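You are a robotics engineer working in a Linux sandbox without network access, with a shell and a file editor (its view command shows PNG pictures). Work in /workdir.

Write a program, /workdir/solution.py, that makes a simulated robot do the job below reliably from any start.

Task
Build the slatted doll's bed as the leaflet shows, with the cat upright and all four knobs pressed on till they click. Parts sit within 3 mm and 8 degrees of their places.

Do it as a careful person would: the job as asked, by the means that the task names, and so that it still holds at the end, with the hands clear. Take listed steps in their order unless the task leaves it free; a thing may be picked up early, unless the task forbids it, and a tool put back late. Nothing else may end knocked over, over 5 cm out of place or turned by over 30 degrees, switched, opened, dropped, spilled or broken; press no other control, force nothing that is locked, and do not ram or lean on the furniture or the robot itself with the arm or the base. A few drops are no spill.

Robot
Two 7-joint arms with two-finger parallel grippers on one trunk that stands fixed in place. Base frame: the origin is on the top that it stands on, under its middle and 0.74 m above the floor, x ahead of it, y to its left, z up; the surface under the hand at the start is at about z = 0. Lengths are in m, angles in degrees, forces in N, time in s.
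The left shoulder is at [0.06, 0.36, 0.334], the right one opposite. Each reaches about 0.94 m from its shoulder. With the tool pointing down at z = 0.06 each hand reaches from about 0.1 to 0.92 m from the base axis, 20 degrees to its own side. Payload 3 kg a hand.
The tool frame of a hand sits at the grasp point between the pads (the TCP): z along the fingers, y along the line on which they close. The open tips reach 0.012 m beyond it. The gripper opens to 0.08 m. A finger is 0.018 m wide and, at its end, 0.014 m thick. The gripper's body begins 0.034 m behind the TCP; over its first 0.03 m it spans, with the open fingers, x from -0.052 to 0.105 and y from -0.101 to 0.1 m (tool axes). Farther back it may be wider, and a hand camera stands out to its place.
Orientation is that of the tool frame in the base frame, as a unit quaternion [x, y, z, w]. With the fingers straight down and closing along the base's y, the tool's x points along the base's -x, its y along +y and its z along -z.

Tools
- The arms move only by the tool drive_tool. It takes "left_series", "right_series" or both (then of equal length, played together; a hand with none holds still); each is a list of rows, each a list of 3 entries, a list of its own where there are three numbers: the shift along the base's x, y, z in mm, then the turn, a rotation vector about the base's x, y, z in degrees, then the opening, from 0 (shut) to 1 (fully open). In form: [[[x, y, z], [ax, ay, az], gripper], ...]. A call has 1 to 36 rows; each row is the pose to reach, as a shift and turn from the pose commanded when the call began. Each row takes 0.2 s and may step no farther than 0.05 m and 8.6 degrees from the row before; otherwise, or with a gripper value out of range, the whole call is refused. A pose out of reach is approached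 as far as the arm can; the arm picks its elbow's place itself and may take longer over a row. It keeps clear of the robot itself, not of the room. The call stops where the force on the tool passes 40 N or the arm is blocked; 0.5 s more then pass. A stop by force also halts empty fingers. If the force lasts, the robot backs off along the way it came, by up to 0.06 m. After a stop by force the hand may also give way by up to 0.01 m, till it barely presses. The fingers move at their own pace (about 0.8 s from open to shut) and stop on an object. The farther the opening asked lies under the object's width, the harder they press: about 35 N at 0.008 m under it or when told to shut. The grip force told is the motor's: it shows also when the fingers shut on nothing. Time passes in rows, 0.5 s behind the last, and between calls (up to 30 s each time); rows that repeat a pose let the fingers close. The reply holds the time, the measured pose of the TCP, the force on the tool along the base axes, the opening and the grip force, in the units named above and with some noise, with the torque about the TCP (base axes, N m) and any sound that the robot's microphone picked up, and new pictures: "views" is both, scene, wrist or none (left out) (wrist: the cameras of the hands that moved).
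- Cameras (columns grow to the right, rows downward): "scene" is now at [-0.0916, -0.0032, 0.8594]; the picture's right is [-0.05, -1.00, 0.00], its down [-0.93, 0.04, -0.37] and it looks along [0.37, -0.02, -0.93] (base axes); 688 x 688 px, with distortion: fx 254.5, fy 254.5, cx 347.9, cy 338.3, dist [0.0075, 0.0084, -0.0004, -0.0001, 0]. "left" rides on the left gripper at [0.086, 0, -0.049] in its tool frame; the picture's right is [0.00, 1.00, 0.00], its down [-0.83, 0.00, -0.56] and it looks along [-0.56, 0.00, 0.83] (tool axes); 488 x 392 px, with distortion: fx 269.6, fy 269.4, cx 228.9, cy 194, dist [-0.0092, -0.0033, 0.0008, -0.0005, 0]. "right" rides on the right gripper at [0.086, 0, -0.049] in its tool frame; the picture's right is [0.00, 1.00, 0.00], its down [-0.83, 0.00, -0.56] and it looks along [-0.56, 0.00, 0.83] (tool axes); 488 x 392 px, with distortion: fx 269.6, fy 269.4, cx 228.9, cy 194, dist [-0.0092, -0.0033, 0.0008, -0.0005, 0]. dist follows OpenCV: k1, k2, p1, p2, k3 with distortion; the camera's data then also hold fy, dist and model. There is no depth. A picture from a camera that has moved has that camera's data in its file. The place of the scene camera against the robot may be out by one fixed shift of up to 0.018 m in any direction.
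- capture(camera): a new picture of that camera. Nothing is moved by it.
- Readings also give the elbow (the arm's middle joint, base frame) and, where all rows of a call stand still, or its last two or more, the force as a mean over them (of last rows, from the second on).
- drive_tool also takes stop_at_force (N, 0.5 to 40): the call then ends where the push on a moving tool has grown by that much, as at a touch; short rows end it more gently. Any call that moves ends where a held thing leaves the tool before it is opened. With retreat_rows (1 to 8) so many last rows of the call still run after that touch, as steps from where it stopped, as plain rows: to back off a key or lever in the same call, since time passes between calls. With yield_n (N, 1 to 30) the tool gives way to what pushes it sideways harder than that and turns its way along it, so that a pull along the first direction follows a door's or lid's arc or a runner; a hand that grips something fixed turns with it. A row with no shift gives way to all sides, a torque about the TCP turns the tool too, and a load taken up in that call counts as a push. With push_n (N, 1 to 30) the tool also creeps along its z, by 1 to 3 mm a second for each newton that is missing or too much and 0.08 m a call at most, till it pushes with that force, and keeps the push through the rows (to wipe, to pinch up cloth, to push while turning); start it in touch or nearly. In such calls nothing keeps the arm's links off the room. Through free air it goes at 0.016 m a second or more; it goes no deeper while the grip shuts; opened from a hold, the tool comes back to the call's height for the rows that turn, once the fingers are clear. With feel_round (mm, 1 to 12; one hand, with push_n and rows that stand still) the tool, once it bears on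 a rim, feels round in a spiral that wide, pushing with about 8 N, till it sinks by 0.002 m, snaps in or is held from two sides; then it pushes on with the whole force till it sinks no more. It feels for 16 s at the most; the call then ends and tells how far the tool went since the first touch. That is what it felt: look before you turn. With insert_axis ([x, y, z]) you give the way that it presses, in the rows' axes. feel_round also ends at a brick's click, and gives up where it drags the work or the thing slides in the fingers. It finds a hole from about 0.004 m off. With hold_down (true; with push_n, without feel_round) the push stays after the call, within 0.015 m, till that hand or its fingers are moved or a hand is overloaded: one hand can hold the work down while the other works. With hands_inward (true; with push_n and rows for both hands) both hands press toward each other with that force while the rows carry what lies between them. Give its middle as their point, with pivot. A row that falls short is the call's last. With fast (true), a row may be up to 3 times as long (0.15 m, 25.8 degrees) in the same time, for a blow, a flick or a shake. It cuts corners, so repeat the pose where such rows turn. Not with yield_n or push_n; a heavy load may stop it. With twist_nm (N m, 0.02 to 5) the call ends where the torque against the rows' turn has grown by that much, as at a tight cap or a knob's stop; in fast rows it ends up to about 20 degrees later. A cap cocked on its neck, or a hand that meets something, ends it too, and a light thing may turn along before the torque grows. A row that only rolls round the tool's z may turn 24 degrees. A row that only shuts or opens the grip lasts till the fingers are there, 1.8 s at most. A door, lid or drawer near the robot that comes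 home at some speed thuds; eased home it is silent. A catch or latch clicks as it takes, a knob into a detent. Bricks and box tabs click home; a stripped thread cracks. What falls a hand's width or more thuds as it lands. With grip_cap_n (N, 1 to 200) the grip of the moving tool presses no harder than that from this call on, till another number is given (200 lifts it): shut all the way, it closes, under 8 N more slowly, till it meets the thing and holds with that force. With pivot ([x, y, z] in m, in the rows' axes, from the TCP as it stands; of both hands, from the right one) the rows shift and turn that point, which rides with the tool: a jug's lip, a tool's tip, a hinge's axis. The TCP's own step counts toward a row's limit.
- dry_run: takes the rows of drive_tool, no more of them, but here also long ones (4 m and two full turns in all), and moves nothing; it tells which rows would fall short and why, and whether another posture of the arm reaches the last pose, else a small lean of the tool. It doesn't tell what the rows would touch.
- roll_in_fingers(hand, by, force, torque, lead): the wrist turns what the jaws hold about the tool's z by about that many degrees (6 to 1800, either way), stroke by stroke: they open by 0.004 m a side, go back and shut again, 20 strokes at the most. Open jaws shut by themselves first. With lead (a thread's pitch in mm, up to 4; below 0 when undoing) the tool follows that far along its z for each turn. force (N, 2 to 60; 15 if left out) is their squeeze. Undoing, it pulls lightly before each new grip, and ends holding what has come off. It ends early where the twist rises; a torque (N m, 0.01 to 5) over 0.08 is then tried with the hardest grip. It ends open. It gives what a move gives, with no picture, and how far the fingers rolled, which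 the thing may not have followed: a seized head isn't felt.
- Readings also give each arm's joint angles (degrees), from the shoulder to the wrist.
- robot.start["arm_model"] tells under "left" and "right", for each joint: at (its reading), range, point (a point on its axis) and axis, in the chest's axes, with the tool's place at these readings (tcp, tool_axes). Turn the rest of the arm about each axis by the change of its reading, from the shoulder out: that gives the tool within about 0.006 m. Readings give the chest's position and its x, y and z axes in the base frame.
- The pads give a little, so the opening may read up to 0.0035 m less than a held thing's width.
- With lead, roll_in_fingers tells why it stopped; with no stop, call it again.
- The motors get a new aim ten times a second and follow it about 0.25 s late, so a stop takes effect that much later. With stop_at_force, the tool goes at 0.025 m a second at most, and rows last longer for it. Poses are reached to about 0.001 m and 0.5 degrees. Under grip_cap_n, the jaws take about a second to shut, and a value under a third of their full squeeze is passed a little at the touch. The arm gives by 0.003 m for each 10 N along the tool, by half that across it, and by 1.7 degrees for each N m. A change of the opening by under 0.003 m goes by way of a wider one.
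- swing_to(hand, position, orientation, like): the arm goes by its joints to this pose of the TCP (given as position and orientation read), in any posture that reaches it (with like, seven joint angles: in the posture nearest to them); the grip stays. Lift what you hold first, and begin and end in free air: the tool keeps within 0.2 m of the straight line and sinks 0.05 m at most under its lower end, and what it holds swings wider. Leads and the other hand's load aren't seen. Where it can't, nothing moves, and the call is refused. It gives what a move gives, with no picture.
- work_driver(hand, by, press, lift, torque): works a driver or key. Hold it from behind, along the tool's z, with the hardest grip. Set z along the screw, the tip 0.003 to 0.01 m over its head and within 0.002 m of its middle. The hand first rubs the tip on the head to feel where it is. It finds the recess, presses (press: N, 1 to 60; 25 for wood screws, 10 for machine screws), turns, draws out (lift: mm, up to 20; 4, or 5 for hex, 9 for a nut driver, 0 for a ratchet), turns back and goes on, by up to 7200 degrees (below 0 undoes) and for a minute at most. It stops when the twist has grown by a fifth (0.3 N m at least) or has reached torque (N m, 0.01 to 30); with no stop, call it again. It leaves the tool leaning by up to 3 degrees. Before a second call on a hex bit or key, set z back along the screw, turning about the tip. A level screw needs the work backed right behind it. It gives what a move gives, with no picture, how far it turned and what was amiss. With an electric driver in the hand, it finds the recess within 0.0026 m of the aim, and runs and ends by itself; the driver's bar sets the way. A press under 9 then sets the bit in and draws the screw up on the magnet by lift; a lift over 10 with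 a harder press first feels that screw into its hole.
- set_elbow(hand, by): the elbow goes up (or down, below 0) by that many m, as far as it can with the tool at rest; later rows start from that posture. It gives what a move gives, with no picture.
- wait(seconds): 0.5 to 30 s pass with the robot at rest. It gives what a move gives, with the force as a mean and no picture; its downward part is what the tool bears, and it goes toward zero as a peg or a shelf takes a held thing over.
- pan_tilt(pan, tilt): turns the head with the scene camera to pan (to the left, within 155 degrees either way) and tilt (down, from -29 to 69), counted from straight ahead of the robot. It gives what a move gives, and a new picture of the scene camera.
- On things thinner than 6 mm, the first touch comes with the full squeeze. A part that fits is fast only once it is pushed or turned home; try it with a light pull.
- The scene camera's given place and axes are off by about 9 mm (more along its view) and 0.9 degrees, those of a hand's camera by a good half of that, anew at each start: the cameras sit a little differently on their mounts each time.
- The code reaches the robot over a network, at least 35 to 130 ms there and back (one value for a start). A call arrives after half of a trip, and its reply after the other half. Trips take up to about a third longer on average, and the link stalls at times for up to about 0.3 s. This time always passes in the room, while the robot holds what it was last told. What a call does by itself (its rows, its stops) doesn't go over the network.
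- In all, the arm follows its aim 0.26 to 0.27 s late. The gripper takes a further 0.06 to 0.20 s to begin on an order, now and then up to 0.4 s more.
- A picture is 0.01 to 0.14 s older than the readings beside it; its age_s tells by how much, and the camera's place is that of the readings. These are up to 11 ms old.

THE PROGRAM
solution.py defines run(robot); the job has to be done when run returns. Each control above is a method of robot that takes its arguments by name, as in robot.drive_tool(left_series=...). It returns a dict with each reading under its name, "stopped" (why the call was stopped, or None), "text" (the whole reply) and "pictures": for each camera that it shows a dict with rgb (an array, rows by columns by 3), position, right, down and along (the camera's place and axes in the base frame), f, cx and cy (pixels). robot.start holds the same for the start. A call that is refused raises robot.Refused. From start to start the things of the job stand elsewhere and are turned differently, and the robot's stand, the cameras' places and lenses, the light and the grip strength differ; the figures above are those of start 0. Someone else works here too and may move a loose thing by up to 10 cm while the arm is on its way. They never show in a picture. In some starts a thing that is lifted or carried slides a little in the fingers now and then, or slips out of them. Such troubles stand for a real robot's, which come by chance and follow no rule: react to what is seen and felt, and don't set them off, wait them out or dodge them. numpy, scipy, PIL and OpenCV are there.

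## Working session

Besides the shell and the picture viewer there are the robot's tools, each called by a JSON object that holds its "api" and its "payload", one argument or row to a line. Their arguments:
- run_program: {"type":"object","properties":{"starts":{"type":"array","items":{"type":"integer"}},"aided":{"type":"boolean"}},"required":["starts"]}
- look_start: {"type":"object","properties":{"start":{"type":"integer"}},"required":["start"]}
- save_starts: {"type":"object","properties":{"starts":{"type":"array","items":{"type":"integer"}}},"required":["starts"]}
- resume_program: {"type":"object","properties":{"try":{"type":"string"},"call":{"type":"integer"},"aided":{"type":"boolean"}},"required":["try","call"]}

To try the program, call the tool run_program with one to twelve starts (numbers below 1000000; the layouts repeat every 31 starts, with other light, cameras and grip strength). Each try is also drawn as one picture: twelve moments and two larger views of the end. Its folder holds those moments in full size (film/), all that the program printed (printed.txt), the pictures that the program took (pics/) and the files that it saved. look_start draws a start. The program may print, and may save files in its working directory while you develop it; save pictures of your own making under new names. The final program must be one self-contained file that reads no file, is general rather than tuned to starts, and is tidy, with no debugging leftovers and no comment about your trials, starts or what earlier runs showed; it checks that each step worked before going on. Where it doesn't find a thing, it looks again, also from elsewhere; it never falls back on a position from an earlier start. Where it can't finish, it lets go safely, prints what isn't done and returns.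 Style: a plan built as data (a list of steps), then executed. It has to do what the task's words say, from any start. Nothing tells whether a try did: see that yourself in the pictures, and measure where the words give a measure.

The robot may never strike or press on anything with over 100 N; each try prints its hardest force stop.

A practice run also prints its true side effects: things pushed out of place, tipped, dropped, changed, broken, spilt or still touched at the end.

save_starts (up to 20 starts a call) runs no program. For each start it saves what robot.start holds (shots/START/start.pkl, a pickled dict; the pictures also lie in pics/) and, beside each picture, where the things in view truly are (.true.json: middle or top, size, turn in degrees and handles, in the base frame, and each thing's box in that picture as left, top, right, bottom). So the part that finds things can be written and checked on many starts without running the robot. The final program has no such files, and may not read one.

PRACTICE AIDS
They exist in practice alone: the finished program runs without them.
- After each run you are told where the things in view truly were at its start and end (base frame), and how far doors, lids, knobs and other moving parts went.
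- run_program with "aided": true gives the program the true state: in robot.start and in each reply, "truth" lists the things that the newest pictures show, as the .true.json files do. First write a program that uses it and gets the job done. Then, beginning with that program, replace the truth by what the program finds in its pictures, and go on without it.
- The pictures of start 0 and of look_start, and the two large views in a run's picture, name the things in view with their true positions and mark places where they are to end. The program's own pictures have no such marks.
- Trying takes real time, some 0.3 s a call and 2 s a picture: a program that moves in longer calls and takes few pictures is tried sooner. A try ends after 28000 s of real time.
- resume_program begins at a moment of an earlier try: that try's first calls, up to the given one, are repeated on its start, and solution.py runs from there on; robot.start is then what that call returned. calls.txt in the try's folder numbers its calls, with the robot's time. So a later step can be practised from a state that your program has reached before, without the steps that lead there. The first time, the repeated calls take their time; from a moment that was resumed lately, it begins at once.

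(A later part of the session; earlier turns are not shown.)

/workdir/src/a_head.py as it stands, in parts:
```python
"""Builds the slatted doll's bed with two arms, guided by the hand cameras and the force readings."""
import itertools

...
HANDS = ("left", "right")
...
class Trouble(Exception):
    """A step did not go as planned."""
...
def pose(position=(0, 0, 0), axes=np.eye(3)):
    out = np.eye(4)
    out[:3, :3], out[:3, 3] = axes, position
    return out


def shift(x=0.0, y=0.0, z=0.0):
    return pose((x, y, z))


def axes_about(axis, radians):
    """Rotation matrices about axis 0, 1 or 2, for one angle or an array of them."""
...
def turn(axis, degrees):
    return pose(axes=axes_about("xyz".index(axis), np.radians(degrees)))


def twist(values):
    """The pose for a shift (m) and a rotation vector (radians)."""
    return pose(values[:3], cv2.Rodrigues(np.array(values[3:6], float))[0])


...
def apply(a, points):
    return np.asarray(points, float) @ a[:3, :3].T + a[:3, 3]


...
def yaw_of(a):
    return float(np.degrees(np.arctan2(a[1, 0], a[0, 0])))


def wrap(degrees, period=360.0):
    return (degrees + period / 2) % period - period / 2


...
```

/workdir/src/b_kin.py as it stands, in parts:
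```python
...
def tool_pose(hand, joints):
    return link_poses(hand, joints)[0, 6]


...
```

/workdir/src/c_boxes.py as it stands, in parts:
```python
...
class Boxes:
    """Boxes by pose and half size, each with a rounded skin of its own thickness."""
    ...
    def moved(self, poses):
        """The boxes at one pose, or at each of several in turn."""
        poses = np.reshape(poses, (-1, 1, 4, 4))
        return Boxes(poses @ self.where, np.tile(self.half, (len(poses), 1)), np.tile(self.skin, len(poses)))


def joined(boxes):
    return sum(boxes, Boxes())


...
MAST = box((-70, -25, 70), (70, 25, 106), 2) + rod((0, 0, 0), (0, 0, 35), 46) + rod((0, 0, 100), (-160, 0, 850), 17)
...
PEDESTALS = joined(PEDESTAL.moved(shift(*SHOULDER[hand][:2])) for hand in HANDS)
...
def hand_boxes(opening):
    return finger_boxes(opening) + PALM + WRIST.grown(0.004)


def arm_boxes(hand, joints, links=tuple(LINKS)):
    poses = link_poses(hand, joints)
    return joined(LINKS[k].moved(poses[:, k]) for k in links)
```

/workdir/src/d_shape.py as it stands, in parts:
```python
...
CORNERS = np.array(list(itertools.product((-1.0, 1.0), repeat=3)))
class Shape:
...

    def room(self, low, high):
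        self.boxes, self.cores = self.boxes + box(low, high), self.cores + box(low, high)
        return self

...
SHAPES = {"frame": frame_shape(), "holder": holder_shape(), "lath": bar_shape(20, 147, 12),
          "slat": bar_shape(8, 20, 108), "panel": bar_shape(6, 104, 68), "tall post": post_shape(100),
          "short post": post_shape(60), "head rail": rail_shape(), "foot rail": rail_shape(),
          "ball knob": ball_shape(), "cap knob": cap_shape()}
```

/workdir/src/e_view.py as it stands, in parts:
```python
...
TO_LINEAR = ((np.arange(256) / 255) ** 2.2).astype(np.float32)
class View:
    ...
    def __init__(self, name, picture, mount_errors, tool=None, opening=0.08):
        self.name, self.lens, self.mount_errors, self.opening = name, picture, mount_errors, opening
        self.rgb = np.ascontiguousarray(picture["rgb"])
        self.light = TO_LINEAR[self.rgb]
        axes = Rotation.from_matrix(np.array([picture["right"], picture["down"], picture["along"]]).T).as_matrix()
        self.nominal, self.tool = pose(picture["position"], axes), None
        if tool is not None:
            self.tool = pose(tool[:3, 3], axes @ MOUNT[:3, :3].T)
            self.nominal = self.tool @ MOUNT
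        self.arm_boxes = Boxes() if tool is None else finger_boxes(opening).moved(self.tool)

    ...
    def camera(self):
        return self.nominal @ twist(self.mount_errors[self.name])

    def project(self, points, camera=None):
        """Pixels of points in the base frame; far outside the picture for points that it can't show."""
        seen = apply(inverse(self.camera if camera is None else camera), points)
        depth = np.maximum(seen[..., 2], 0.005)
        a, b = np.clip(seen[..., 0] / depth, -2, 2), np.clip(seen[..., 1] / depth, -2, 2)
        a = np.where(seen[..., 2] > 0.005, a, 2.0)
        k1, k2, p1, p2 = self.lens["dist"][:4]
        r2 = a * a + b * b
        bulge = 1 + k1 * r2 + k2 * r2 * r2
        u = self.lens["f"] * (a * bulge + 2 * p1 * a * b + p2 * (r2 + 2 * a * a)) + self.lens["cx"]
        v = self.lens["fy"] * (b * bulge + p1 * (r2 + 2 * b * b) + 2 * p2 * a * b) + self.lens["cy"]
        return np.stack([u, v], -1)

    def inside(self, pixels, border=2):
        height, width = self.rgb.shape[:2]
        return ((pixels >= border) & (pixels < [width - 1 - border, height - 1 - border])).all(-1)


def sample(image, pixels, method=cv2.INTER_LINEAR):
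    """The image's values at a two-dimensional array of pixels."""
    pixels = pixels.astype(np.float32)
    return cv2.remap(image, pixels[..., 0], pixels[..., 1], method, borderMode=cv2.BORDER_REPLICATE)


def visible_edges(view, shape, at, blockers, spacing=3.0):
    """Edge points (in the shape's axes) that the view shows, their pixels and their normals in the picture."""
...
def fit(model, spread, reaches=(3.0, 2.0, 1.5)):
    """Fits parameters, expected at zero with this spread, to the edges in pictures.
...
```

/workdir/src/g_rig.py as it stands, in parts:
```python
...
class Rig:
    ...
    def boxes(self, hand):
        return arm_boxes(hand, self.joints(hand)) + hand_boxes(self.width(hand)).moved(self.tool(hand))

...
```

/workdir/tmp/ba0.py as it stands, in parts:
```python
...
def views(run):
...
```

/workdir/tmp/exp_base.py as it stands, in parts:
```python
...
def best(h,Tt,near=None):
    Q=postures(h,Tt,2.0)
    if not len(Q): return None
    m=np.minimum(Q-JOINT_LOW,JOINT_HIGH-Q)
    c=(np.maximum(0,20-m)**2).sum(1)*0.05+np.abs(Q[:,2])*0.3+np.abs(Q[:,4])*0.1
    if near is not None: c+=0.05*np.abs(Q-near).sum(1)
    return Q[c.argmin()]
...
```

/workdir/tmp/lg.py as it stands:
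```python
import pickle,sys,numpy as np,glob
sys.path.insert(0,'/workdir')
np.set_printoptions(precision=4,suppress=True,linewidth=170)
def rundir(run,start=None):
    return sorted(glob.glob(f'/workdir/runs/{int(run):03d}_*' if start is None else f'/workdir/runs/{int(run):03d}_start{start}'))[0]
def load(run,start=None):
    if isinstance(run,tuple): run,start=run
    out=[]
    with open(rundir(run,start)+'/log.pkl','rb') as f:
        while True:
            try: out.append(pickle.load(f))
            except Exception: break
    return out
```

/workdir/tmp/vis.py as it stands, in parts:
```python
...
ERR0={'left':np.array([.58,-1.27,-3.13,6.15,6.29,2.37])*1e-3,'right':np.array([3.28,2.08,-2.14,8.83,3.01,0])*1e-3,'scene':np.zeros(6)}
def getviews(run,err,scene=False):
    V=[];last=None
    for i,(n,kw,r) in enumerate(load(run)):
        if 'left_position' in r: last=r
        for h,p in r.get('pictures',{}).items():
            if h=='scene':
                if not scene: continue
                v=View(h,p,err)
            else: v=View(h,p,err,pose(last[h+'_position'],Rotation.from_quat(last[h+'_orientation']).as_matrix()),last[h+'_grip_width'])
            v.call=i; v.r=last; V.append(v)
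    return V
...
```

{"api": "run_program", "payload": {
  "starts": [1,2,3,4,5,6,7,8,9,10,11,13],
  "aided": true
}}

```text
start 1: the program ran to its end; ended at 106 s after 60 calls; force stops 0; side effects: none; picture: runs/015_start1/film.png
truly, at the start (base frame, m): doll bed frame middle [0.34, -0.029, 0.025], turned -90.0 degrees; bed lath middle [0.175, -0.034, 0.006], turned 180.0 degrees; bed lath middle [0.592, -0.279, 0.006], turned -120.0 degrees; bed lath middle [0.288, -0.337, 0.006], turned -94.0 degrees; bed lath middle [0.13, -0.249, 0.006], turned 93.0 degrees; bed lath middle [0.299, -0.396, 0.006], turned -100.0 degrees; headboard slat middle [0.292, 0.307, 0.06], turned -97.0 degrees; headboard slat middle [0.286, 0.255, 0.06], turned -97.0 degrees; headboard slat middle [0.279, 0.204, 0.06], turned -97.0 degrees; headboard slat middle [0.273, 0.152, 0.06], turned -97.0 degrees; footboard panel middle [0.221, 0.24, 0.04], turned -97.0 degrees; tall bed post middle [0.354, 0.299, 0.069], turned -97.0 degrees; tall bed post middle [0.347, 0.247, 0.069], turned -97.0 degrees; short bed post middle [0.447, 0.149, 0.043], turned -20.0 degrees; short bed post middle [0.251, 0.407, 0.043], turned -81.0 degrees; foot rail middle [0.446, -0.316, 0.008], turned -152.0 degrees
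truly, at the end (base frame, m): doll bed frame middle [0.34, -0.029, 0.025], turned -90.0 degrees; bed lath middle [0.175, -0.034, 0.006], turned 180.0 degrees; bed lath middle [0.592, -0.279, 0.006], turned -120.0 degrees; bed lath middle [0.288, -0.337, 0.006], turned -94.0 degrees; bed lath middle [0.13, -0.249, 0.006], turned 93.0 degrees; bed lath middle [0.299, -0.396, 0.006], turned -100.0 degrees; headboard slat middle [0.292, 0.307, 0.06], turned -97.0 degrees; headboard slat middle [0.286, 0.255, 0.06], turned -97.0 degrees; headboard slat middle [0.279, 0.204, 0.06], turned -97.0 degrees; headboard slat middle [0.273, 0.152, 0.06], turned -97.0 degrees; footboard panel middle [0.221, 0.24, 0.04], turned -97.0 degrees; tall bed post middle [0.354, 0.299, 0.069], turned -97.0 degrees; tall bed post middle [0.347, 0.247, 0.069], turned -97.0 degrees; head rail middle [0.144, -0.47, 0.008], turned -77.0 degrees; short bed post middle [0.447, 0.149, 0.043], turned -20.0 degrees; short bed post middle [0.251, 0.407, 0.043], turned -81.0 degrees
left calib views 4 62.7
right calib views 4 98.0

start 2: the program ran to its end; ended at 99 s after 60 calls; force stops 0; side effects: none; picture: runs/015_start2/film.png
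truly, at the start (base frame, m): doll bed frame middle [0.315, -0.03, 0.025], turned -90.0 degrees; bed lath middle [0.33, -0.207, 0.006], turned -97.0 degrees; bed lath middle [0.24, -0.26, 0.006], turned -89.0 degrees; bed lath middle [0.266, -0.325, 0.006], turned -87.0 degrees; bed lath middle [0.329, -0.376, 0.006], turned -87.0 degrees; bed lath middle [0.302, -0.435, 0.006], turned -106.0 degrees; headboard slat middle [0.317, 0.309, 0.06], turned -95.0 degrees; headboard slat middle [0.313, 0.257, 0.06], turned -95.0 degrees; headboard slat middle [0.309, 0.205, 0.06], turned -95.0 degrees; headboard slat middle [0.305, 0.153, 0.06], turned -95.0 degrees; footboard panel middle [0.25, 0.239, 0.04], turned -95.0 degrees; tall bed post middle [0.379, 0.304, 0.069], turned -95.0 degrees; tall bed post middle [0.375, 0.252, 0.069], turned -95.0 degrees; head rail middle [0.46, -0.317, 0.008], turned 3.0 degrees; short bed post middle [0.209, 0.334, 0.011], turned 111.0 degrees; short bed post middle [0.079, 0.15, 0.043], turned 105.0 degrees
truly, at the end (base frame, m): doll bed frame middle [0.315, -0.03, 0.025], turned -90.0 degrees; bed lath middle [0.33, -0.207, 0.006], turned -97.0 degrees; bed lath middle [0.24, -0.26, 0.006], turned -89.0 degrees; bed lath middle [0.266, -0.325, 0.006], turned -87.0 degrees; bed lath middle [0.329, -0.376, 0.006], turned -87.0 degrees; bed lath middle [0.302, -0.435, 0.006], turned -106.0 degrees; headboard slat middle [0.317, 0.309, 0.06], turned -95.0 degrees; headboard slat middle [0.313, 0.257, 0.06], turned -95.0 degrees; headboard slat middle [0.309, 0.205, 0.06], turned -95.0 degrees; headboard slat middle [0.305, 0.153, 0.06], turned -95.0 degrees; footboard panel middle [0.25, 0.239, 0.04], turned -95.0 degrees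; tall bed post middle [0.379, 0.304, 0.069], turned -95.0 degrees; tall bed post middle [0.375, 0.252, 0.069], turned -95.0 degrees; head rail middle [0.46, -0.317, 0.008], turned 3.0 degrees; short bed post middle [0.209, 0.334, 0.011], turned 111.0 degrees; short bed post middle [0.079, 0.15, 0.043], turned 105.0 degrees
left calib views 4 56.1
right calib views 4 90.5

start 3: the program ran to its end; ended at 101 s after 57 calls; force stops 0; side effects: none; picture: runs/015_start3/film.png
truly, at the start (base frame, m): doll bed frame middle [0.315, 0.17, 0.025], turned -90.0 degrees; bed lath middle [0.265, 0.005, 0.006], turned -92.0 degrees; bed lath middle [0.265, -0.065, 0.006], turned -100.0 degrees; bed lath middle [0.165, 0.119, 0.006], turned 171.0 degrees; bed lath middle [0.212, -0.154, 0.006], turned -87.0 degrees; bed lath middle [0.255, -0.238, 0.006], turned -87.0 degrees; headboard slat middle [0.333, 0.52, 0.06], turned -88.0 degrees; headboard slat middle [0.335, 0.468, 0.06], turned -88.0 degrees; headboard slat middle [0.337, 0.417, 0.06], turned -88.0 degrees; headboard slat middle [0.34, 0.365, 0.06], turned -88.0 degrees; footboard panel middle [0.274, 0.443, 0.04], turned -88.0 degrees; tall bed post middle [0.395, 0.523, 0.069], turned -88.0 degrees; tall bed post middle [0.397, 0.471, 0.069], turned -88.0 degrees; head rail middle [0.413, -0.143, 0.008], turned -3.0 degrees; short bed post middle [0.46, 0.494, 0.043], turned -19.0 degrees; foot rail middle [0.487, -0.062, 0.008], turned 1.0 degrees
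truly, at the end (base frame, m): doll bed frame middle [0.315, 0.17, 0.025], turned -90.0 degrees; bed lath middle [0.265, 0.005, 0.006], turned -92.0 degrees; bed lath middle [0.265, -0.065, 0.006], turned -100.0 degrees; bed lath middle [0.165, 0.119, 0.006], turned 171.0 degrees; bed lath middle [0.212, -0.154, 0.006], turned -87.0 degrees; bed lath middle [0.255, -0.238, 0.006], turned -87.0 degrees; headboard slat middle [0.333, 0.52, 0.06], turned -88.0 degrees; headboard slat middle [0.335, 0.468, 0.06], turned -88.0 degrees; headboard slat middle [0.337, 0.417, 0.06], turned -88.0 degrees; headboard slat middle [0.34, 0.365, 0.06], turned -88.0 degrees; footboard panel middle [0.274, 0.443, 0.04], turned -88.0 degrees; tall bed post middle [0.395, 0.523, 0.069], turned -88.0 degrees; tall bed post middle [0.397, 0.471, 0.069], turned -88.0 degrees; head rail middle [0.413, -0.143, 0.008], turned -3.0 degrees; short bed post middle [0.46, 0.494, 0.043], turned -19.0 degrees; foot rail middle [0.487, -0.062, 0.008], turned 1.0 degrees
left calib views 4 55.3
right calib views 4 93.1

start 4: the program ran to its end; ended at 102 s after 57 calls; force stops 0; side effects: none; picture: runs/015_start4/film.png
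truly, at the start (base frame, m): doll bed frame middle [0.329, -0.045, 0.025], turned -92.0 degrees; bed lath middle [0.307, -0.255, 0.006], turned -88.0 degrees; bed lath middle [0.299, -0.337, 0.006], turned 93.0 degrees; bed lath middle [0.083, -0.19, 0.006], turned -32.0 degrees; bed lath middle [0.31, -0.478, 0.006], turned 89.0 degrees; bed lath middle [0.315, -0.403, 0.006], turned -84.0 degrees; headboard slat middle [0.257, 0.356, 0.06], turned -98.0 degrees; headboard slat middle [0.251, 0.304, 0.06], turned -98.0 degrees; headboard slat middle [0.244, 0.253, 0.06], turned -98.0 degrees; headboard slat middle [0.237, 0.201, 0.06], turned -98.0 degrees; footboard panel middle [0.186, 0.289, 0.04], turned -98.0 degrees; tall bed post middle [0.319, 0.348, 0.069], turned -98.0 degrees; tall bed post middle [0.312, 0.296, 0.069], turned -98.0 degrees; head rail middle [0.434, -0.324, 0.008], turned -10.0 degrees; short bed post middle [0.483, 0.314, 0.043], turned 42.0 degrees; short bed post middle [0.207, 0.14, 0.043], turned -154.0 degrees
truly, at the end (base frame, m): doll bed frame middle [0.329, -0.045, 0.025], turned -92.0 degrees; bed lath middle [0.307, -0.255, 0.006], turned -88.0 degrees; bed lath middle [0.299, -0.337, 0.006], turned 93.0 degrees; bed lath middle [0.083, -0.19, 0.006], turned -32.0 degrees; bed lath middle [0.31, -0.478, 0.006], turned 89.0 degrees; bed lath middle [0.315, -0.403, 0.006], turned -84.0 degrees; headboard slat middle [0.257, 0.356, 0.06], turned -98.0 degrees; headboard slat middle [0.251, 0.304, 0.06], turned -98.0 degrees; headboard slat middle [0.244, 0.253, 0.06], turned -98.0 degrees; headboard slat middle [0.237, 0.201, 0.06], turned -98.0 degrees; footboard panel middle [0.186, 0.289, 0.04], turned -98.0 degrees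; tall bed post middle [0.319, 0.348, 0.069], turned -98.0 degrees; tall bed post middle [0.312, 0.296, 0.069], turned -98.0 degrees; head rail middle [0.434, -0.324, 0.008], turned -10.0 degrees; short bed post middle [0.483, 0.314, 0.043], turned 42.0 degrees; short bed post middle [0.207, 0.14, 0.043], turned -154.0 degrees
left calib views 4 57.8
right calib views 4 93.3

start 5: the program ran to its end; ended at 100 s after 60 calls; force stops 0; side effects: none; picture: runs/015_start5/film.png
truly, at the start (base frame, m): doll bed frame middle [0.246, -0.045, 0.025], turned -90.0 degrees; bed lath middle [0.277, -0.216, 0.006], turned -87.0 degrees; bed lath middle [0.229, -0.365, 0.006], turned -100.0 degrees; bed lath middle [0.295, -0.307, 0.006], turned -98.0 degrees; bed lath middle [0.354, -0.46, 0.006], turned -86.0 degrees; bed lath middle [0.305, -0.419, 0.006], turned -90.0 degrees; headboard slat middle [0.393, 0.359, 0.06], turned -86.0 degrees; headboard slat middle [0.397, 0.307, 0.06], turned -86.0 degrees; headboard slat middle [0.401, 0.255, 0.06], turned -86.0 degrees; headboard slat middle [0.405, 0.204, 0.06], turned -86.0 degrees; footboard panel middle [0.337, 0.28, 0.04], turned -86.0 degrees; tall bed post middle [0.455, 0.364, 0.069], turned -86.0 degrees; tall bed post middle [0.459, 0.312, 0.069], turned -86.0 degrees; head rail middle [0.43, -0.323, 0.008], turned -5.0 degrees; short bed post middle [0.401, -0.123, 0.043], turned 3.0 degrees; short bed post middle [0.24, 0.292, 0.011], turned -90.0 degrees
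truly, at the end (base frame, m): doll bed frame middle [0.246, -0.045, 0.025], turned -90.0 degrees; bed lath middle [0.277, -0.216, 0.006], turned -87.0 degrees; bed lath middle [0.229, -0.365, 0.006], turned -100.0 degrees; bed lath middle [0.295, -0.307, 0.006], turned -98.0 degrees; bed lath middle [0.354, -0.46, 0.006], turned -86.0 degrees; bed lath middle [0.305, -0.419, 0.006], turned -90.0 degrees; headboard slat middle [0.393, 0.359, 0.06], turned -86.0 degrees; headboard slat middle [0.397, 0.307, 0.06], turned -86.0 degrees; headboard slat middle [0.401, 0.255, 0.06], turned -86.0 degrees; headboard slat middle [0.405, 0.204, 0.06], turned -86.0 degrees; footboard panel middle [0.337, 0.28, 0.04], turned -86.0 degrees; tall bed post middle [0.455, 0.364, 0.069], turned -86.0 degrees; tall bed post middle [0.459, 0.312, 0.069], turned -86.0 degrees; head rail middle [0.43, -0.323, 0.008], turned -5.0 degrees; short bed post middle [0.401, -0.123, 0.043], turned 3.0 degrees; short bed post middle [0.24, 0.292, 0.011], turned -90.0 degrees
left calib views 4 59.3
right calib views 4 93.3

start 6: the program ran to its end; ended at 94 s after 55 calls; force stops 0; side effects: none; picture: runs/015_start6/film.png
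truly, at the start (base frame, m): doll bed frame middle [0.315, -0.13, 0.025], turned -90.0 degrees; bed lath middle [0.049, -0.213, 0.006], turned -7.0 degrees; bed lath middle [0.317, -0.374, 0.006], turned -92.0 degrees; bed lath middle [0.311, -0.417, 0.006], turned -88.0 degrees; bed lath middle [0.255, -0.469, 0.006], turned -89.0 degrees; bed lath middle [0.235, -0.547, 0.006], turned -80.0 degrees; headboard slat middle [0.328, 0.238, 0.06], turned -82.0 degrees; headboard slat middle [0.335, 0.186, 0.06], turned -82.0 degrees; headboard slat middle [0.343, 0.135, 0.06], turned -82.0 degrees; headboard slat middle [0.35, 0.083, 0.06], turned -82.0 degrees; footboard panel middle [0.277, 0.154, 0.04], turned -82.0 degrees; tall bed post middle [0.389, 0.247, 0.069], turned -82.0 degrees; tall bed post middle [0.396, 0.195, 0.069], turned -82.0 degrees; head rail middle [0.439, -0.346, 0.008], turned 180.0 degrees; short bed post middle [0.123, -0.006, 0.043], turned -100.0 degrees; short bed post middle [0.181, -0.088, 0.043], turned -92.0 degrees
truly, at the end (base frame, m): doll bed frame middle [0.315, -0.13, 0.025], turned -90.0 degrees; bed lath middle [0.049, -0.213, 0.006], turned -7.0 degrees; bed lath middle [0.317, -0.374, 0.006], turned -92.0 degrees; bed lath middle [0.311, -0.417, 0.006], turned -88.0 degrees; bed lath middle [0.255, -0.469, 0.006], turned -89.0 degrees; bed lath middle [0.235, -0.547, 0.006], turned -80.0 degrees; headboard slat middle [0.328, 0.238, 0.06], turned -82.0 degrees; headboard slat middle [0.335, 0.186, 0.06], turned -82.0 degrees; headboard slat middle [0.343, 0.135, 0.06], turned -82.0 degrees; headboard slat middle [0.35, 0.083, 0.06], turned -82.0 degrees; footboard panel middle [0.277, 0.154, 0.04], turned -82.0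 degrees; tall bed post middle [0.389, 0.247, 0.069], turned -82.0 degrees; tall bed post middle [0.396, 0.195, 0.069], turned -82.0 degrees; head rail middle [0.439, -0.346, 0.008], turned 180.0 degrees; short bed post middle [0.123, -0.006, 0.043], turned -100.0 degrees; short bed post middle [0.181, -0.088, 0.043], turned -92.0 degrees
left calib views 4 54.9
right calib views 4 87.8

start 7: the program ran to its end; ended at 92 s after 53 calls; force stops 0; side effects: none; picture: runs/015_start7/film.png
truly, at the start (base frame, m): doll bed frame middle [0.201, 0.026, 0.025], turned -2.0 degrees; bed lath middle [0.317, -0.119, 0.006], turned -81.0 degrees; bed lath middle [0.317, -0.168, 0.006], turned -90.0 degrees; bed lath middle [0.305, -0.217, 0.006], turned -90.0 degrees; bed lath middle [0.266, -0.313, 0.006], turned -105.0 degrees; bed lath middle [0.15, -0.192, 0.006], turned 9.0 degrees; headboard slat middle [0.347, 0.422, 0.06], turned -88.0 degrees; headboard slat middle [0.348, 0.37, 0.06], turned -88.0 degrees; headboard slat middle [0.35, 0.318, 0.06], turned -88.0 degrees; headboard slat middle [0.351, 0.266, 0.06], turned -88.0 degrees; footboard panel middle [0.287, 0.346, 0.04], turned -88.0 degrees; tall bed post middle [0.409, 0.424, 0.069], turned -88.0 degrees; tall bed post middle [0.41, 0.372, 0.069], turned -88.0 degrees; head rail middle [0.443, -0.208, 0.008], turned -4.0 degrees; short bed post middle [0.248, 0.184, 0.043], turned -60.0 degrees; short bed post middle [0.172, 0.202, 0.043], turned 72.0 degrees
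truly, at the end (base frame, m): doll bed frame middle [0.201, 0.026, 0.025], turned -2.0 degrees; bed lath middle [0.317, -0.119, 0.006], turned -81.0 degrees; bed lath middle [0.317, -0.168, 0.006], turned -90.0 degrees; bed lath middle [0.305, -0.217, 0.006], turned -90.0 degrees; bed lath middle [0.266, -0.313, 0.006], turned -105.0 degrees; bed lath middle [0.15, -0.192, 0.006], turned 9.0 degrees; headboard slat middle [0.347, 0.422, 0.06], turned -88.0 degrees; headboard slat middle [0.348, 0.37, 0.06], turned -88.0 degrees; headboard slat middle [0.35, 0.318, 0.06], turned -88.0 degrees; headboard slat middle [0.351, 0.266, 0.06], turned -88.0 degrees; footboard panel middle [0.287, 0.346, 0.04], turned -88.0 degrees; tall bed post middle [0.409, 0.424, 0.069], turned -88.0 degrees; tall bed post middle [0.41, 0.372, 0.069], turned -88.0 degrees; head rail middle [0.443, -0.208, 0.008], turned -4.0 degrees; short bed post middle [0.248, 0.184, 0.043], turned -60.0 degrees; short bed post middle [0.172, 0.202, 0.043], turned 72.0 degrees
left calib views 4 50.4
right calib views 4 84.8

start 8: the program ran to its end; ended at 94 s after 57 calls; force stops 0; side effects: none; picture: runs/015_start8/film.png
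truly, at the start (base frame, m): doll bed frame middle [0.285, 0.165, 0.025], turned -103.0 degrees; bed lath middle [0.321, -0.027, 0.006], turned -91.0 degrees; bed lath middle [0.3, -0.065, 0.006], turned -88.0 degrees; bed lath middle [0.326, -0.104, 0.006], turned -90.0 degrees; bed lath middle [0.163, -0.186, 0.006], turned 40.0 degrees; bed lath middle [0.342, -0.211, 0.006], turned 48.0 degrees; headboard slat middle [0.292, 0.511, 0.06], turned -86.0 degrees; headboard slat middle [0.295, 0.459, 0.06], turned -86.0 degrees; headboard slat middle [0.298, 0.407, 0.06], turned -86.0 degrees; headboard slat middle [0.301, 0.355, 0.06], turned -86.0 degrees; tall bed post middle [0.353, 0.515, 0.069], turned -86.0 degrees; tall bed post middle [0.357, 0.463, 0.069], turned -86.0 degrees; head rail middle [0.436, -0.096, 0.008], turned -3.0 degrees; short bed post middle [0.448, 0.287, 0.043], turned 58.0 degrees; foot rail middle [0.568, -0.057, 0.008], turned 90.0 degrees; ball knob middle [0.46, 0.425, 0.017], turned 176.0 degrees
truly, at the end (base frame, m): doll bed frame middle [0.285, 0.165, 0.025], turned -103.0 degrees; bed lath middle [0.321, -0.027, 0.006], turned -91.0 degrees; bed lath middle [0.3, -0.065, 0.006], turned -88.0 degrees; bed lath middle [0.326, -0.104, 0.006], turned -90.0 degrees; bed lath middle [0.163, -0.186, 0.006], turned 40.0 degrees; bed lath middle [0.342, -0.211, 0.006], turned 48.0 degrees; headboard slat middle [0.292, 0.511, 0.06], turned -86.0 degrees; headboard slat middle [0.298, 0.407, 0.06], turned -86.0 degrees; headboard slat middle [0.301, 0.355, 0.06], turned -86.0 degrees; tall bed post middle [0.353, 0.515, 0.069], turned -86.0 degrees; tall bed post middle [0.357, 0.463, 0.069], turned -86.0 degrees; head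 rail middle [0.436, -0.096, 0.008], turned -3.0 degrees; short bed post middle [0.448, 0.287, 0.043], turned 58.0 degrees; foot rail middle [0.568, -0.057, 0.008], turned 90.0 degrees; ball knob middle [0.46, 0.425, 0.017], turned 176.0 degrees; ball knob middle [0.438, 0.174, 0.017], turned -21.0 degrees
swing_to was refused: it found no way there; nothing moved [106. -82. -76. 166. -74.  92.   2.]
left calib views 4 50.8
right calib views 4 87.6

start 9: the program ran to its end; ended at 98 s after 60 calls; force stops 0; side effects: none; picture: runs/015_start9/film.png
truly, at the start (base frame, m): doll bed frame middle [0.314, 0.053, 0.025], turned -92.0 degrees; bed lath middle [0.269, -0.117, 0.006], turned -92.0 degrees; bed lath middle [0.098, -0.14, 0.006], turned 105.0 degrees; bed lath middle [0.332, -0.185, 0.006], turned -92.0 degrees; bed lath middle [0.125, -0.234, 0.006], turned -88.0 degrees; bed lath middle [0.516, -0.217, 0.006], turned -77.0 degrees; headboard slat middle [0.267, 0.396, 0.06], turned -93.0 degrees; headboard slat middle [0.264, 0.344, 0.06], turned -93.0 degrees; headboard slat middle [0.261, 0.292, 0.06], turned -93.0 degrees; headboard slat middle [0.258, 0.24, 0.06], turned -93.0 degrees; footboard panel middle [0.201, 0.325, 0.04], turned -93.0 degrees; tall bed post middle [0.329, 0.392, 0.069], turned -93.0 degrees; tall bed post middle [0.326, 0.34, 0.069], turned -93.0 degrees; head rail middle [0.461, -0.334, 0.008], turned -101.0 degrees; short bed post middle [0.179, 0.038, 0.043], turned -95.0 degrees; short bed post middle [0.337, 0.455, 0.043], turned -66.0 degrees
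truly, at the end (base frame, m): doll bed frame middle [0.314, 0.053, 0.025], turned -92.0 degrees; bed lath middle [0.269, -0.117, 0.006], turned -92.0 degrees; bed lath middle [0.098, -0.14, 0.006], turned 105.0 degrees; bed lath middle [0.332, -0.185, 0.006], turned -92.0 degrees; bed lath middle [0.125, -0.234, 0.006], turned -88.0 degrees; bed lath middle [0.516, -0.217, 0.006], turned -77.0 degrees; headboard slat middle [0.267, 0.396, 0.06], turned -93.0 degrees; headboard slat middle [0.264, 0.344, 0.06], turned -93.0 degrees; headboard slat middle [0.261, 0.292, 0.06], turned -93.0 degrees; headboard slat middle [0.258, 0.24, 0.06], turned -93.0 degrees; footboard panel middle [0.201, 0.325, 0.04], turned -93.0 degrees; tall bed post middle [0.329, 0.392, 0.069], turned -93.0 degrees; tall bed post middle [0.326, 0.34, 0.069], turned -93.0 degrees; head rail middle [0.461, -0.334, 0.008], turned -101.0 degrees; short bed post middle [0.179, 0.038, 0.043], turned -95.0 degrees; short bed post middle [0.337, 0.455, 0.043], turned -66.0 degrees
left calib views 4 47.8
right calib views 4 86.0

start 10: the program ran to its end; ended at 97 s after 59 calls; force stops 0; side effects: none; picture: runs/015_start10/film.png
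truly, at the start (base frame, m): doll bed frame middle [0.324, 0.155, 0.025], turned -88.0 degrees; bed lath middle [0.305, -0.015, 0.006], turned -89.0 degrees; bed lath middle [0.189, -0.075, 0.006], turned -100.0 degrees; bed lath middle [0.147, 0.095, 0.006], turned 32.0 degrees; bed lath middle [0.18, -0.161, 0.006], turned -92.0 degrees; bed lath middle [0.284, -0.266, 0.006], turned -94.0 degrees; headboard slat middle [0.325, 0.511, 0.06], turned -91.0 degrees; headboard slat middle [0.324, 0.459, 0.06], turned -91.0 degrees; headboard slat middle [0.323, 0.407, 0.06], turned -91.0 degrees; headboard slat middle [0.323, 0.355, 0.06], turned -91.0 degrees; footboard panel middle [0.262, 0.437, 0.04], turned -91.0 degrees; tall bed post middle [0.387, 0.51, 0.069], turned -91.0 degrees; tall bed post middle [0.386, 0.458, 0.069], turned -91.0 degrees; head rail middle [0.437, -0.108, 0.008], turned 14.0 degrees; short bed post middle [0.321, 0.614, 0.043], turned 49.0 degrees; foot rail middle [0.579, -0.068, 0.008], turned -90.0 degrees
truly, at the end (base frame, m): doll bed frame middle [0.324, 0.155, 0.025], turned -88.0 degrees; bed lath middle [0.305, -0.015, 0.006], turned -89.0 degrees; bed lath middle [0.189, -0.075, 0.006], turned -100.0 degrees; bed lath middle [0.147, 0.095, 0.006], turned 32.0 degrees; bed lath middle [0.18, -0.161, 0.006], turned -92.0 degrees; bed lath middle [0.284, -0.266, 0.006], turned -94.0 degrees; headboard slat middle [0.325, 0.511, 0.06], turned -91.0 degrees; headboard slat middle [0.324, 0.459, 0.06], turned -91.0 degrees; headboard slat middle [0.323, 0.407, 0.06], turned -91.0 degrees; headboard slat middle [0.323, 0.355, 0.06], turned -91.0 degrees; footboard panel middle [0.262, 0.437, 0.04], turned -91.0 degrees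; tall bed post middle [0.387, 0.51, 0.069], turned -91.0 degrees; tall bed post middle [0.386, 0.458, 0.069], turned -91.0 degrees; head rail middle [0.437, -0.108, 0.008], turned 14.0 degrees; foot rail middle [0.579, -0.068, 0.008], turned -90.0 degrees; ball knob middle [0.47, 0.27, 0.017], turned -84.0 degrees
left calib views 4 50.5
right calib views 4 88.5

start 11: the program ran to its end; ended at 108 s after 60 calls; force stops 0; side effects: none; picture: runs/015_start11/film.png
truly, at the start (base frame, m): doll bed frame middle [0.28, 0.05, 0.025], turned -16.0 degrees; bed lath middle [0.26, -0.156, 0.006], turned -76.0 degrees; bed lath middle [0.47, -0.029, 0.006], turned 13.0 degrees; bed lath middle [0.296, -0.234, 0.006], turned -94.0 degrees; bed lath middle [0.307, -0.309, 0.006], turned 83.0 degrees; bed lath middle [0.407, -0.371, 0.006], turned 90.0 degrees; headboard slat middle [0.263, 0.434, 0.06], turned -83.0 degrees; headboard slat middle [0.269, 0.382, 0.06], turned -83.0 degrees; headboard slat middle [0.275, 0.331, 0.06], turned -83.0 degrees; headboard slat middle [0.281, 0.279, 0.06], turned -83.0 degrees; footboard panel middle [0.21, 0.352, 0.04], turned -83.0 degrees; tall bed post middle [0.324, 0.441, 0.069], turned -83.0 degrees; tall bed post middle [0.33, 0.39, 0.069], turned -83.0 degrees; head rail middle [0.427, -0.255, 0.008], turned -5.0 degrees; short bed post middle [0.268, 0.198, 0.043], turned -8.0 degrees; short bed post middle [0.381, 0.498, 0.043], turned 171.0 degrees
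truly, at the end (base frame, m): doll bed frame middle [0.28, 0.05, 0.025], turned -16.0 degrees; bed lath middle [0.26, -0.156, 0.006], turned -76.0 degrees; bed lath middle [0.47, -0.029, 0.006], turned 13.0 degrees; bed lath middle [0.296, -0.234, 0.006], turned -94.0 degrees; bed lath middle [0.307, -0.309, 0.006], turned 83.0 degrees; bed lath middle [0.407, -0.371, 0.006], turned 90.0 degrees; headboard slat middle [0.269, 0.382, 0.06], turned -83.0 degrees; headboard slat middle [0.275, 0.331, 0.06], turned -83.0 degrees; headboard slat middle [0.281, 0.279, 0.06], turned -83.0 degrees; footboard panel middle [0.21, 0.352, 0.04], turned -83.0 degrees; tall bed post middle [0.324, 0.441, 0.069], turned -83.0 degrees; tall bed post middle [0.33, 0.39, 0.069], turned -83.0 degrees; head rail middle [0.427, -0.255, 0.008], turned -5.0 degrees; short bed post middle [0.268, 0.198, 0.043], turned -8.0 degrees; short bed post middle [0.381, 0.498, 0.043], turned 171.0 degrees; foot rail middle [0.509, -0.248, 0.008], turned -4.0 degrees
left calib views 4 51.2
right calib views 4 92.8

start 13: the program ran to its end; ended at 99 s after 59 calls; force stops 0; side effects: none; picture: runs/015_start13/film.png
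truly, at the start (base frame, m): doll bed frame middle [0.255, -0.057, 0.025], turned 92.0 degrees; bed lath middle [0.277, -0.247, 0.006], turned -100.0 degrees; bed lath middle [0.253, -0.313, 0.006], turned 96.0 degrees; bed lath middle [0.305, -0.373, 0.006], turned -96.0 degrees; bed lath middle [0.271, -0.43, 0.006], turned -87.0 degrees; bed lath middle [0.299, -0.514, 0.006], turned -98.0 degrees; headboard slat middle [0.325, 0.27, 0.06], turned -90.0 degrees; headboard slat middle [0.325, 0.218, 0.06], turned -90.0 degrees; headboard slat middle [0.325, 0.166, 0.06], turned -90.0 degrees; headboard slat middle [0.325, 0.114, 0.06], turned -90.0 degrees; footboard panel middle [0.263, 0.195, 0.04], turned -90.0 degrees; tall bed post middle [0.387, 0.27, 0.069], turned -90.0 degrees; tall bed post middle [0.387, 0.218, 0.069], turned -90.0 degrees; head rail middle [0.607, -0.361, 0.008], turned -174.0 degrees; short bed post middle [0.398, 0.314, 0.043], turned -60.0 degrees; short bed post middle [0.153, 0.205, 0.043], turned 4.0 degrees
truly, at the end (base frame, m): doll bed frame middle [0.255, -0.057, 0.025], turned 92.0 degrees; bed lath middle [0.277, -0.247, 0.006], turned -100.0 degrees; bed lath middle [0.253, -0.313, 0.006], turned 96.0 degrees; bed lath middle [0.305, -0.373, 0.006], turned -96.0 degrees; bed lath middle [0.271, -0.43, 0.006], turned -87.0 degrees; bed lath middle [0.299, -0.514, 0.006], turned -98.0 degrees; headboard slat middle [0.325, 0.27, 0.06], turned -90.0 degrees; headboard slat middle [0.325, 0.218, 0.06], turned -90.0 degrees; headboard slat middle [0.325, 0.166, 0.06], turned -90.0 degrees; headboard slat middle [0.325, 0.114, 0.06], turned -90.0 degrees; footboard panel middle [0.263, 0.195, 0.04], turned -90.0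 degrees; tall bed post middle [0.387, 0.27, 0.069], turned -90.0 degrees; tall bed post middle [0.387, 0.218, 0.069], turned -90.0 degrees; head rail middle [0.607, -0.361, 0.008], turned -174.0 degrees; short bed post middle [0.398, 0.314, 0.043], turned -60.0 degrees; short bed post middle [0.153, 0.205, 0.043], turned 4.0 degrees
left calib views 4 57.2
right calib views 4 92.3
```

```bash
cd /workdir && python - <<'EOF'
s=open('src/e_view.py').read()
s=s.replace('''        self.rgb = np.ascontiguousarray(picture["rgb"])
        self.light = TO_LINEAR[self.rgb]
''','''        self.light = TO_LINEAR[picture["rgb"]]
''')
s=s.replace('''        self.name, self.lens, self.mount_errors, self.opening = name, picture, mount_errors, opening
''','''        self.name, self.lens, self.mount_errors = name, picture, mount_errors
''')
s=s.replace('''        height, width = self.rgb.shape[:2]
''','''        height, width = self.light.shape[:2]
''')
s=s.replace('''    def project(self, points, camera=None):''','''    @functools.cached_property
    def edge_field(self):
        """Per pixel, the doubled angle across the edge there as a vector: about 1 long on an edge of any contrast."""
        soft = cv2.GaussianBlur(np.log(self.light + 0.01), (0, 0), 0.7)
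        across, down = (cv2.Scharr(soft, -1, *way, scale=1 / 32) for way in ((1, 0), (0, 1)))
        xx, yy, xy = (across * across).sum(2), (down * down).sum(2), (across * down).sum(2)
        level = 1.6 * cv2.GaussianBlur(xx + yy, (0, 0), 1.6) + 4 * np.median(xx + yy) + 0.001
        return np.dstack([xx - yy, 2 * xy]) / level[..., None]

    def project(self, points, camera=None):''')
s+='''

def search(views, shape, at, blockers, reach, turn_reach=0.0, step=None):
    """Slides a shape over the level and turns it about the upright; gives the pose whose edges suit best."""
    middle = apply(at, shape.middle)
    pixel = min(np.linalg.norm(view.camera[:3, 3] - middle) / view.lens["f"] for view in views)
    step = step or max(reach / 8, 0.6 * pixel)
    line = np.arange(-np.ceil(reach / step), np.ceil(reach / step) + 1) * step
    slides = np.stack(np.meshgrid(line, line), -1).reshape(-1, 2)
    count = int(np.ceil(np.radians(turn_reach) * shape.radius / (1.3 * step)))
    turned = [shift(*middle) @ turn("z", angle) @ shift(*-middle) @ at
              for angle in np.linspace(-turn_reach, turn_reach, 2 * count + 1)]
    total, points_in_all = np.zeros((len(turned), len(slides))), 0
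    for view in views:
        pixel = np.linalg.norm(view.camera[:3, 3] - middle) / view.lens["f"]
        points, _, normals = visible_edges(view, shape, at, blockers, max(2.0, shape.radius / pixel / 20))
        if not len(points):
            continue
        field = cv2.GaussianBlur(view.edge_field, (0, 0), max(0.3, 0.5 * step / pixel))
        along = 1e-4 * shape.tangents_at(points, normals) if False else None
        for row, candidate in zip(total, turned):
            world = apply(candidate, points)
            pixels = view.project(world)
            slopes = np.stack([view.project(world + 1e-3 * e) - pixels for e in np.eye(3)[:2]], 1) / 1e-3
            doubled = np.stack([normals[:, 0] ** 2 - normals[:, 1] ** 2, 2 * normals[:, 0] * normals[:, 1]], 1)
            row += np.einsum("psk,pk->s", sample(field, pixels[:, None] + slides @ slopes), doubled.astype(np.float32))
        points_in_all += len(points)
    i, j = np.unravel_index(total.argmax(), total.shape)
    return shift(*slides[j]) @ turned[i], total[i, j] / max(points_in_all, 12)
'''
s=s.replace('''        along = 1e-4 * shape.tangents_at(points, normals) if False else None
''','')
open('src/e_view.py','w').write(s)
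s=open('src/a_head.py').read()
s=s.replace('import itertools','import functools\nimport itertools')
open('src/a_head.py','w').write(s)
s=open('src/d_shape.py').read()
s=s.replace('''    def room(self, low, high):''','''    @functools.cached_property
    def corners(self):
        return np.concatenate([apply(at, CORNERS * half) for at, half in zip(self.boxes.where, self.boxes.half)])

    @functools.cached_property
    def middle(self):
        return (self.corners.min(0) + self.corners.max(0)) / 2

    @functools.cached_property
    def radius(self):
        return float(np.linalg.norm(self.corners - self.middle, axis=1).max())

    def room(self, low, high):''')
open('src/d_shape.py','w').write(s)
s=open('tmp/vis.py').read()
s=s.replace("v.call=i;","v.rgb=p['rgb']; v.truth=r.get('truth'); v.call=i;")
s=s.replace("            v.rgb=p","            v.arm_boxes+=MAST+PEDESTALS+joined(arm_boxes(o,last[o+'_joint angles'])+hand_boxes(last[o+'_grip_width']).moved(tool_pose(o,last[o+'_joint angles'])) for o in HANDS if o!=h)\n            v.rgb=p")
s+='''
KIND={'doll bed frame':'frame','bed lath':'lath','headboard slat':'slat','footboard panel':'panel','tall bed post':'tall post','short bed post':'short post','head rail':'head rail','foot rail':'foot rail','ball knob':'ball knob','flat knob':'cap knob'}
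def truth_of(run):
    out=[]
    for n,kw,r in load(run):
        for t in r.get('truth') or []:
            if not any(t['name']==o['name'] and np.linalg.norm(np.subtract(t['centre'],o['centre']))<0.01 for o in out): out.append(t)
    return out
def true_pose(t):
    k=KIND[t['name']]; return shift(*t['centre'][:2])@turn('z',t['yaw'])
SURVEYS={s:14 for s in (0,12,16)}|{s:15 for s in (1,2,3,4,5,6,7,8,9,10,11,13)}
def zero(): return {k:np.zeros(6) for k in ERR0}
'''
open('tmp/vis.py','w').write(s)
EOF
cat > src/h_calibrate.py <<'EOF'


# ---------------------------------------------------------------- calibrating the cameras on the bed frame

FRAME = SHAPES["frame"]
MOUNT_SPREAD = [0.004] * 3 + [0.008] * 3
LEVEL_SPREAD = [0.004, 0.004, 0.03]


def on_level(at, values):
    """A pose slid over the level by two values and turned about its own upright by a third."""
    return shift(*values[:2]) @ pose(at[:3, 3], axes_about(2, values[2]) @ at[:3, :3])


def calibrate(views, frame, blockers):
    """Finds how the cameras sit on their mounts, and the frame, from pictures of the frame. Gives its pose."""
    sightings = []
    for view in views:
        seen_at = search([view], FRAME, frame, blockers, 0.02, 4.0)[0]
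        seen_at, score = search([view], FRAME, seen_at, blockers, 0.003, 0.8)
        points = visible_edges(view, FRAME, seen_at, blockers)[0][::8]
        if score > 0.15 and len(points) > 15:
            sightings.append((view, points, view.project(apply(seen_at, points))))
    names = sorted({view.name for view, _, _ in sightings})
    if not names:
        raise Trouble("the bed frame is not where it seemed to be")
    spread = np.array(LEVEL_SPREAD + MOUNT_SPREAD * len(names))
    before = np.concatenate([np.zeros(3)] + [views[0].mount_errors[name] for name in names])

    def model(values):
        errors = dict(zip(names, (before + values)[3:].reshape(-1, 6)))
        return [(view, view.nominal @ twist(errors[view.name]), FRAME, on_level(frame, before + values), blockers)
                for view, _, _ in sightings]

    def misses(x):
        return np.concatenate([x * 6] + [(view.project(apply(at, points), camera) - pixels).ravel() for
                                         (view, camera, _, at, _), (_, points, pixels) in zip(model(x * spread), sightings)])

    before = before + spread * least_squares(misses, np.zeros(len(spread)), loss="soft_l1").x
    values, covariance, agreement = fit(model, spread, (3.0, 2.0, 1.5, 1.5))
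    views[0].mount_errors.update(zip(names, (before + values)[3:].reshape(-1, 6)))
    print(len(sightings), np.sqrt(np.diag(covariance)) * 1e3, agreement)  #DEV
    return on_level(frame, before + values), agreement
EOF
cat > tmp/c1.py <<'EOF'
from vis import *
import time
np.set_printoptions(precision=2)
out={}
for s,run in SURVEYS.items():
    err=zero(); V=getviews((run,s),err)[2:]; T=truth_of((run,s))
    F=true_pose([t for t in T if t['name']=='doll bed frame'][0])
    t=time.time(); F2,a=calibrate(V,shift(0.005,-0.004)@F@turn('z',1.5),Boxes())
    print(s,'t%.1f'%(time.time()-t),(F2-F)[:2,3]*1e3,round(wrap(yaw_of(F2)-yaw_of(F)),2),'L',err['left']*1e3,'R',err['right']*1e3)
    out[s]=(F2,err,T)
pickle.dump(out,open('cal.pkl','wb'))
print(sorted({t['name'] for v in out.values() for t in v[2]}))
EOF
cd tmp && python c1.py
```

```text
13 [0.02 0.02 0.39 0.1  0.11 0.05 0.41 0.34 0.38 0.11 0.15 0.06 0.53 0.37 0.39] 0.9571332931518555
0 t1.2 [0.3  0.21] -0.35 L [ 0.32 -1.81 -3.2   4.63  6.23  6.12] R [ 2.85  1.38 -1.98  6.37  4.97 -0.49]
10 [0.03 0.02 0.41 0.08 0.1  0.04 0.34 0.25 0.31] 0.9890218377113342
12 t0.8 [-0.06 -0.12] 0.01 L [ 2.01  1.2  -2.34  1.13 10.01  0.41] R [0. 0. 0. 0. 0. 0.]
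13 [0.02 0.02 0.39 0.14 0.1  0.05 0.37 0.5  0.41 0.1  0.1  0.04 0.35 0.34 0.35] 0.9635476469993591
16 t1.1 [-0.41 -0.42] -0.37 L [-3.78 -3.58 -0.68  0.59  8.57 -0.61] R [-4.55  1.76  1.47  2.88  0.51 -3.92]
13 [0.04 0.04 0.69 0.18 0.26 0.1  0.94 0.58 0.69 0.19 0.25 0.1  0.85 0.62 0.62] 0.41292306780815125
1 t1.2 [ 0.13 -1.01] 0.25 L [-1.87  8.77  0.07  9.21  9.92 11.3 ] R [-9.15  4.58  3.04 17.65 26.18 -3.79]
13 [0.03 0.05 0.58 0.17 0.22 0.1  0.74 0.59 0.55 0.14 0.2  0.1  0.7  0.43 0.55] 0.45135006308555603
2 t1.1 [ 0.01 -2.46] -0.01 L [-3.79  0.76 -1.88 -2.06 -2.31  3.01] R [  0.51   0.77   1.34  -8.84 -10.49  -2.82]
14 [0.03 0.02 0.45 0.19 0.21 0.09 0.69 0.6  0.48 0.1  0.14 0.05 0.53 0.33 0.41] 0.6771211624145508
3 t1.1 [-0.23  0.03] -0.01 L [ 2.48  2.92  3.3  18.16 -5.36  0.61] R [  4.88   5.98  -0.33  -3.82  -0.26 -11.1 ]
13 [0.02 0.02 0.43 0.17 0.18 0.09 0.66 0.55 0.47 0.1  0.11 0.05 0.4  0.34 0.41] 0.7813818454742432
4 t1.1 [-0.54  0.23] -0.27 L [ 4.84  2.09  6.2   1.86 -0.81  1.64] R [  1.11  -0.32   4.17 -10.68  -1.17   0.87]
13 [0.02 0.02 0.37 0.1  0.12 0.05 0.43 0.36 0.35 0.09 0.1  0.05 0.37 0.31 0.35] 0.9761435985565186
5 t1.1 [-0.47  0.25] -0.43 L [  6.71  -1.06  -5.59 -12.19  -6.66   8.17] R [-2.18  2.33  7.65 -7.07 11.22 -2.29]
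14 [0.03 0.03 0.57 0.16 0.24 0.09 0.89 0.51 0.58 0.18 0.2  0.1  0.65 0.56 0.48] 0.5040550231933594
6 t1.1 [-0.06 -2.71] 0.1 L [  6.62  -2.56  -1.14  -0.93 -17.75 -12.28] R [ -7.11  -0.16  -3.5  -16.18  17.32  -3.64]
12 [0.02 0.02 0.42 0.14 0.12 0.08 0.45 0.47 0.43 0.13 0.1  0.05 0.36 0.44 0.4 ] 0.823017418384552
7 t1.0 [-0.1   0.07] -0.11 L [-0.42  0.92  7.37 -2.93  7.28  4.88] R [ 5.12 -0.18 -3.11 -1.94  4.92  8.23]
14 [0.02 0.02 0.33 0.09 0.11 0.05 0.37 0.3  0.3  0.1  0.13 0.05 0.47 0.33 0.33] 0.9787569046020508
8 t1.0 [0.36 0.6 ] 0.08 L [ 1.73  0.39 -1.6  -4.66 -5.2   0.59] R [ 2.06  1.48  0.39  0.75 -5.91  7.88]
14 [0.02 0.02 0.42 0.15 0.2  0.08 0.69 0.48 0.52 0.08 0.11 0.04 0.4  0.28 0.38] 0.7660567760467529
9 t0.9 [0.05 0.67] -0.33 L [-4.42  1.46  2.47  3.21  8.   -4.96] R [ 0.15 -2.23  1.66 11.48  2.74  8.14]
14 [0.03 0.04 0.57 0.16 0.2  0.1  0.66 0.57 0.56 0.2  0.27 0.09 0.96 0.69 0.6 ] 0.47308796644210815
10 t1.1 [-0.23 -1.54] 0.32 L [  4.45  -3.47  -3.37 -13.28 -10.81  -5.48] R [-1.85 10.04  2.86 14.44  4.7  11.72]
13 [0.02 0.02 0.38 0.11 0.1  0.05 0.35 0.38 0.38 0.12 0.11 0.05 0.38 0.4  0.35] 0.9552258849143982
11 t1.0 [-0.14 -0.12] -0.01 L [ 0.01 -0.85  3.84 -5.53  1.57 -5.38] R [ 4.24 -1.53 -4.63  3.38 -1.29  2.58]
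13 [0.02 0.02 0.36 0.09 0.11 0.05 0.4  0.31 0.33 0.09 0.11 0.05 0.37 0.3  0.35] 0.9844497442245483
13 t0.9 [ 0.26 -0.14] -0.19 L [-1.57  0.78  4.34 -0.99 -2.03  2.65] R [ -2.03   2.86  -4.26 -11.91  -0.14  -0.1 ]
['ball knob', 'bamboo tile', 'bed lath', 'clamp bar', 'doll bed frame', 'doll bed leaflet', 'flat knob', 'foot rail', 'footboard panel', 'half tile', 'head rail', 'headboard slat', 'pillow mat leaflet', 'short bed post', 'slat holder', 'tall bed post', 'threading block', 'thumb nut']
```

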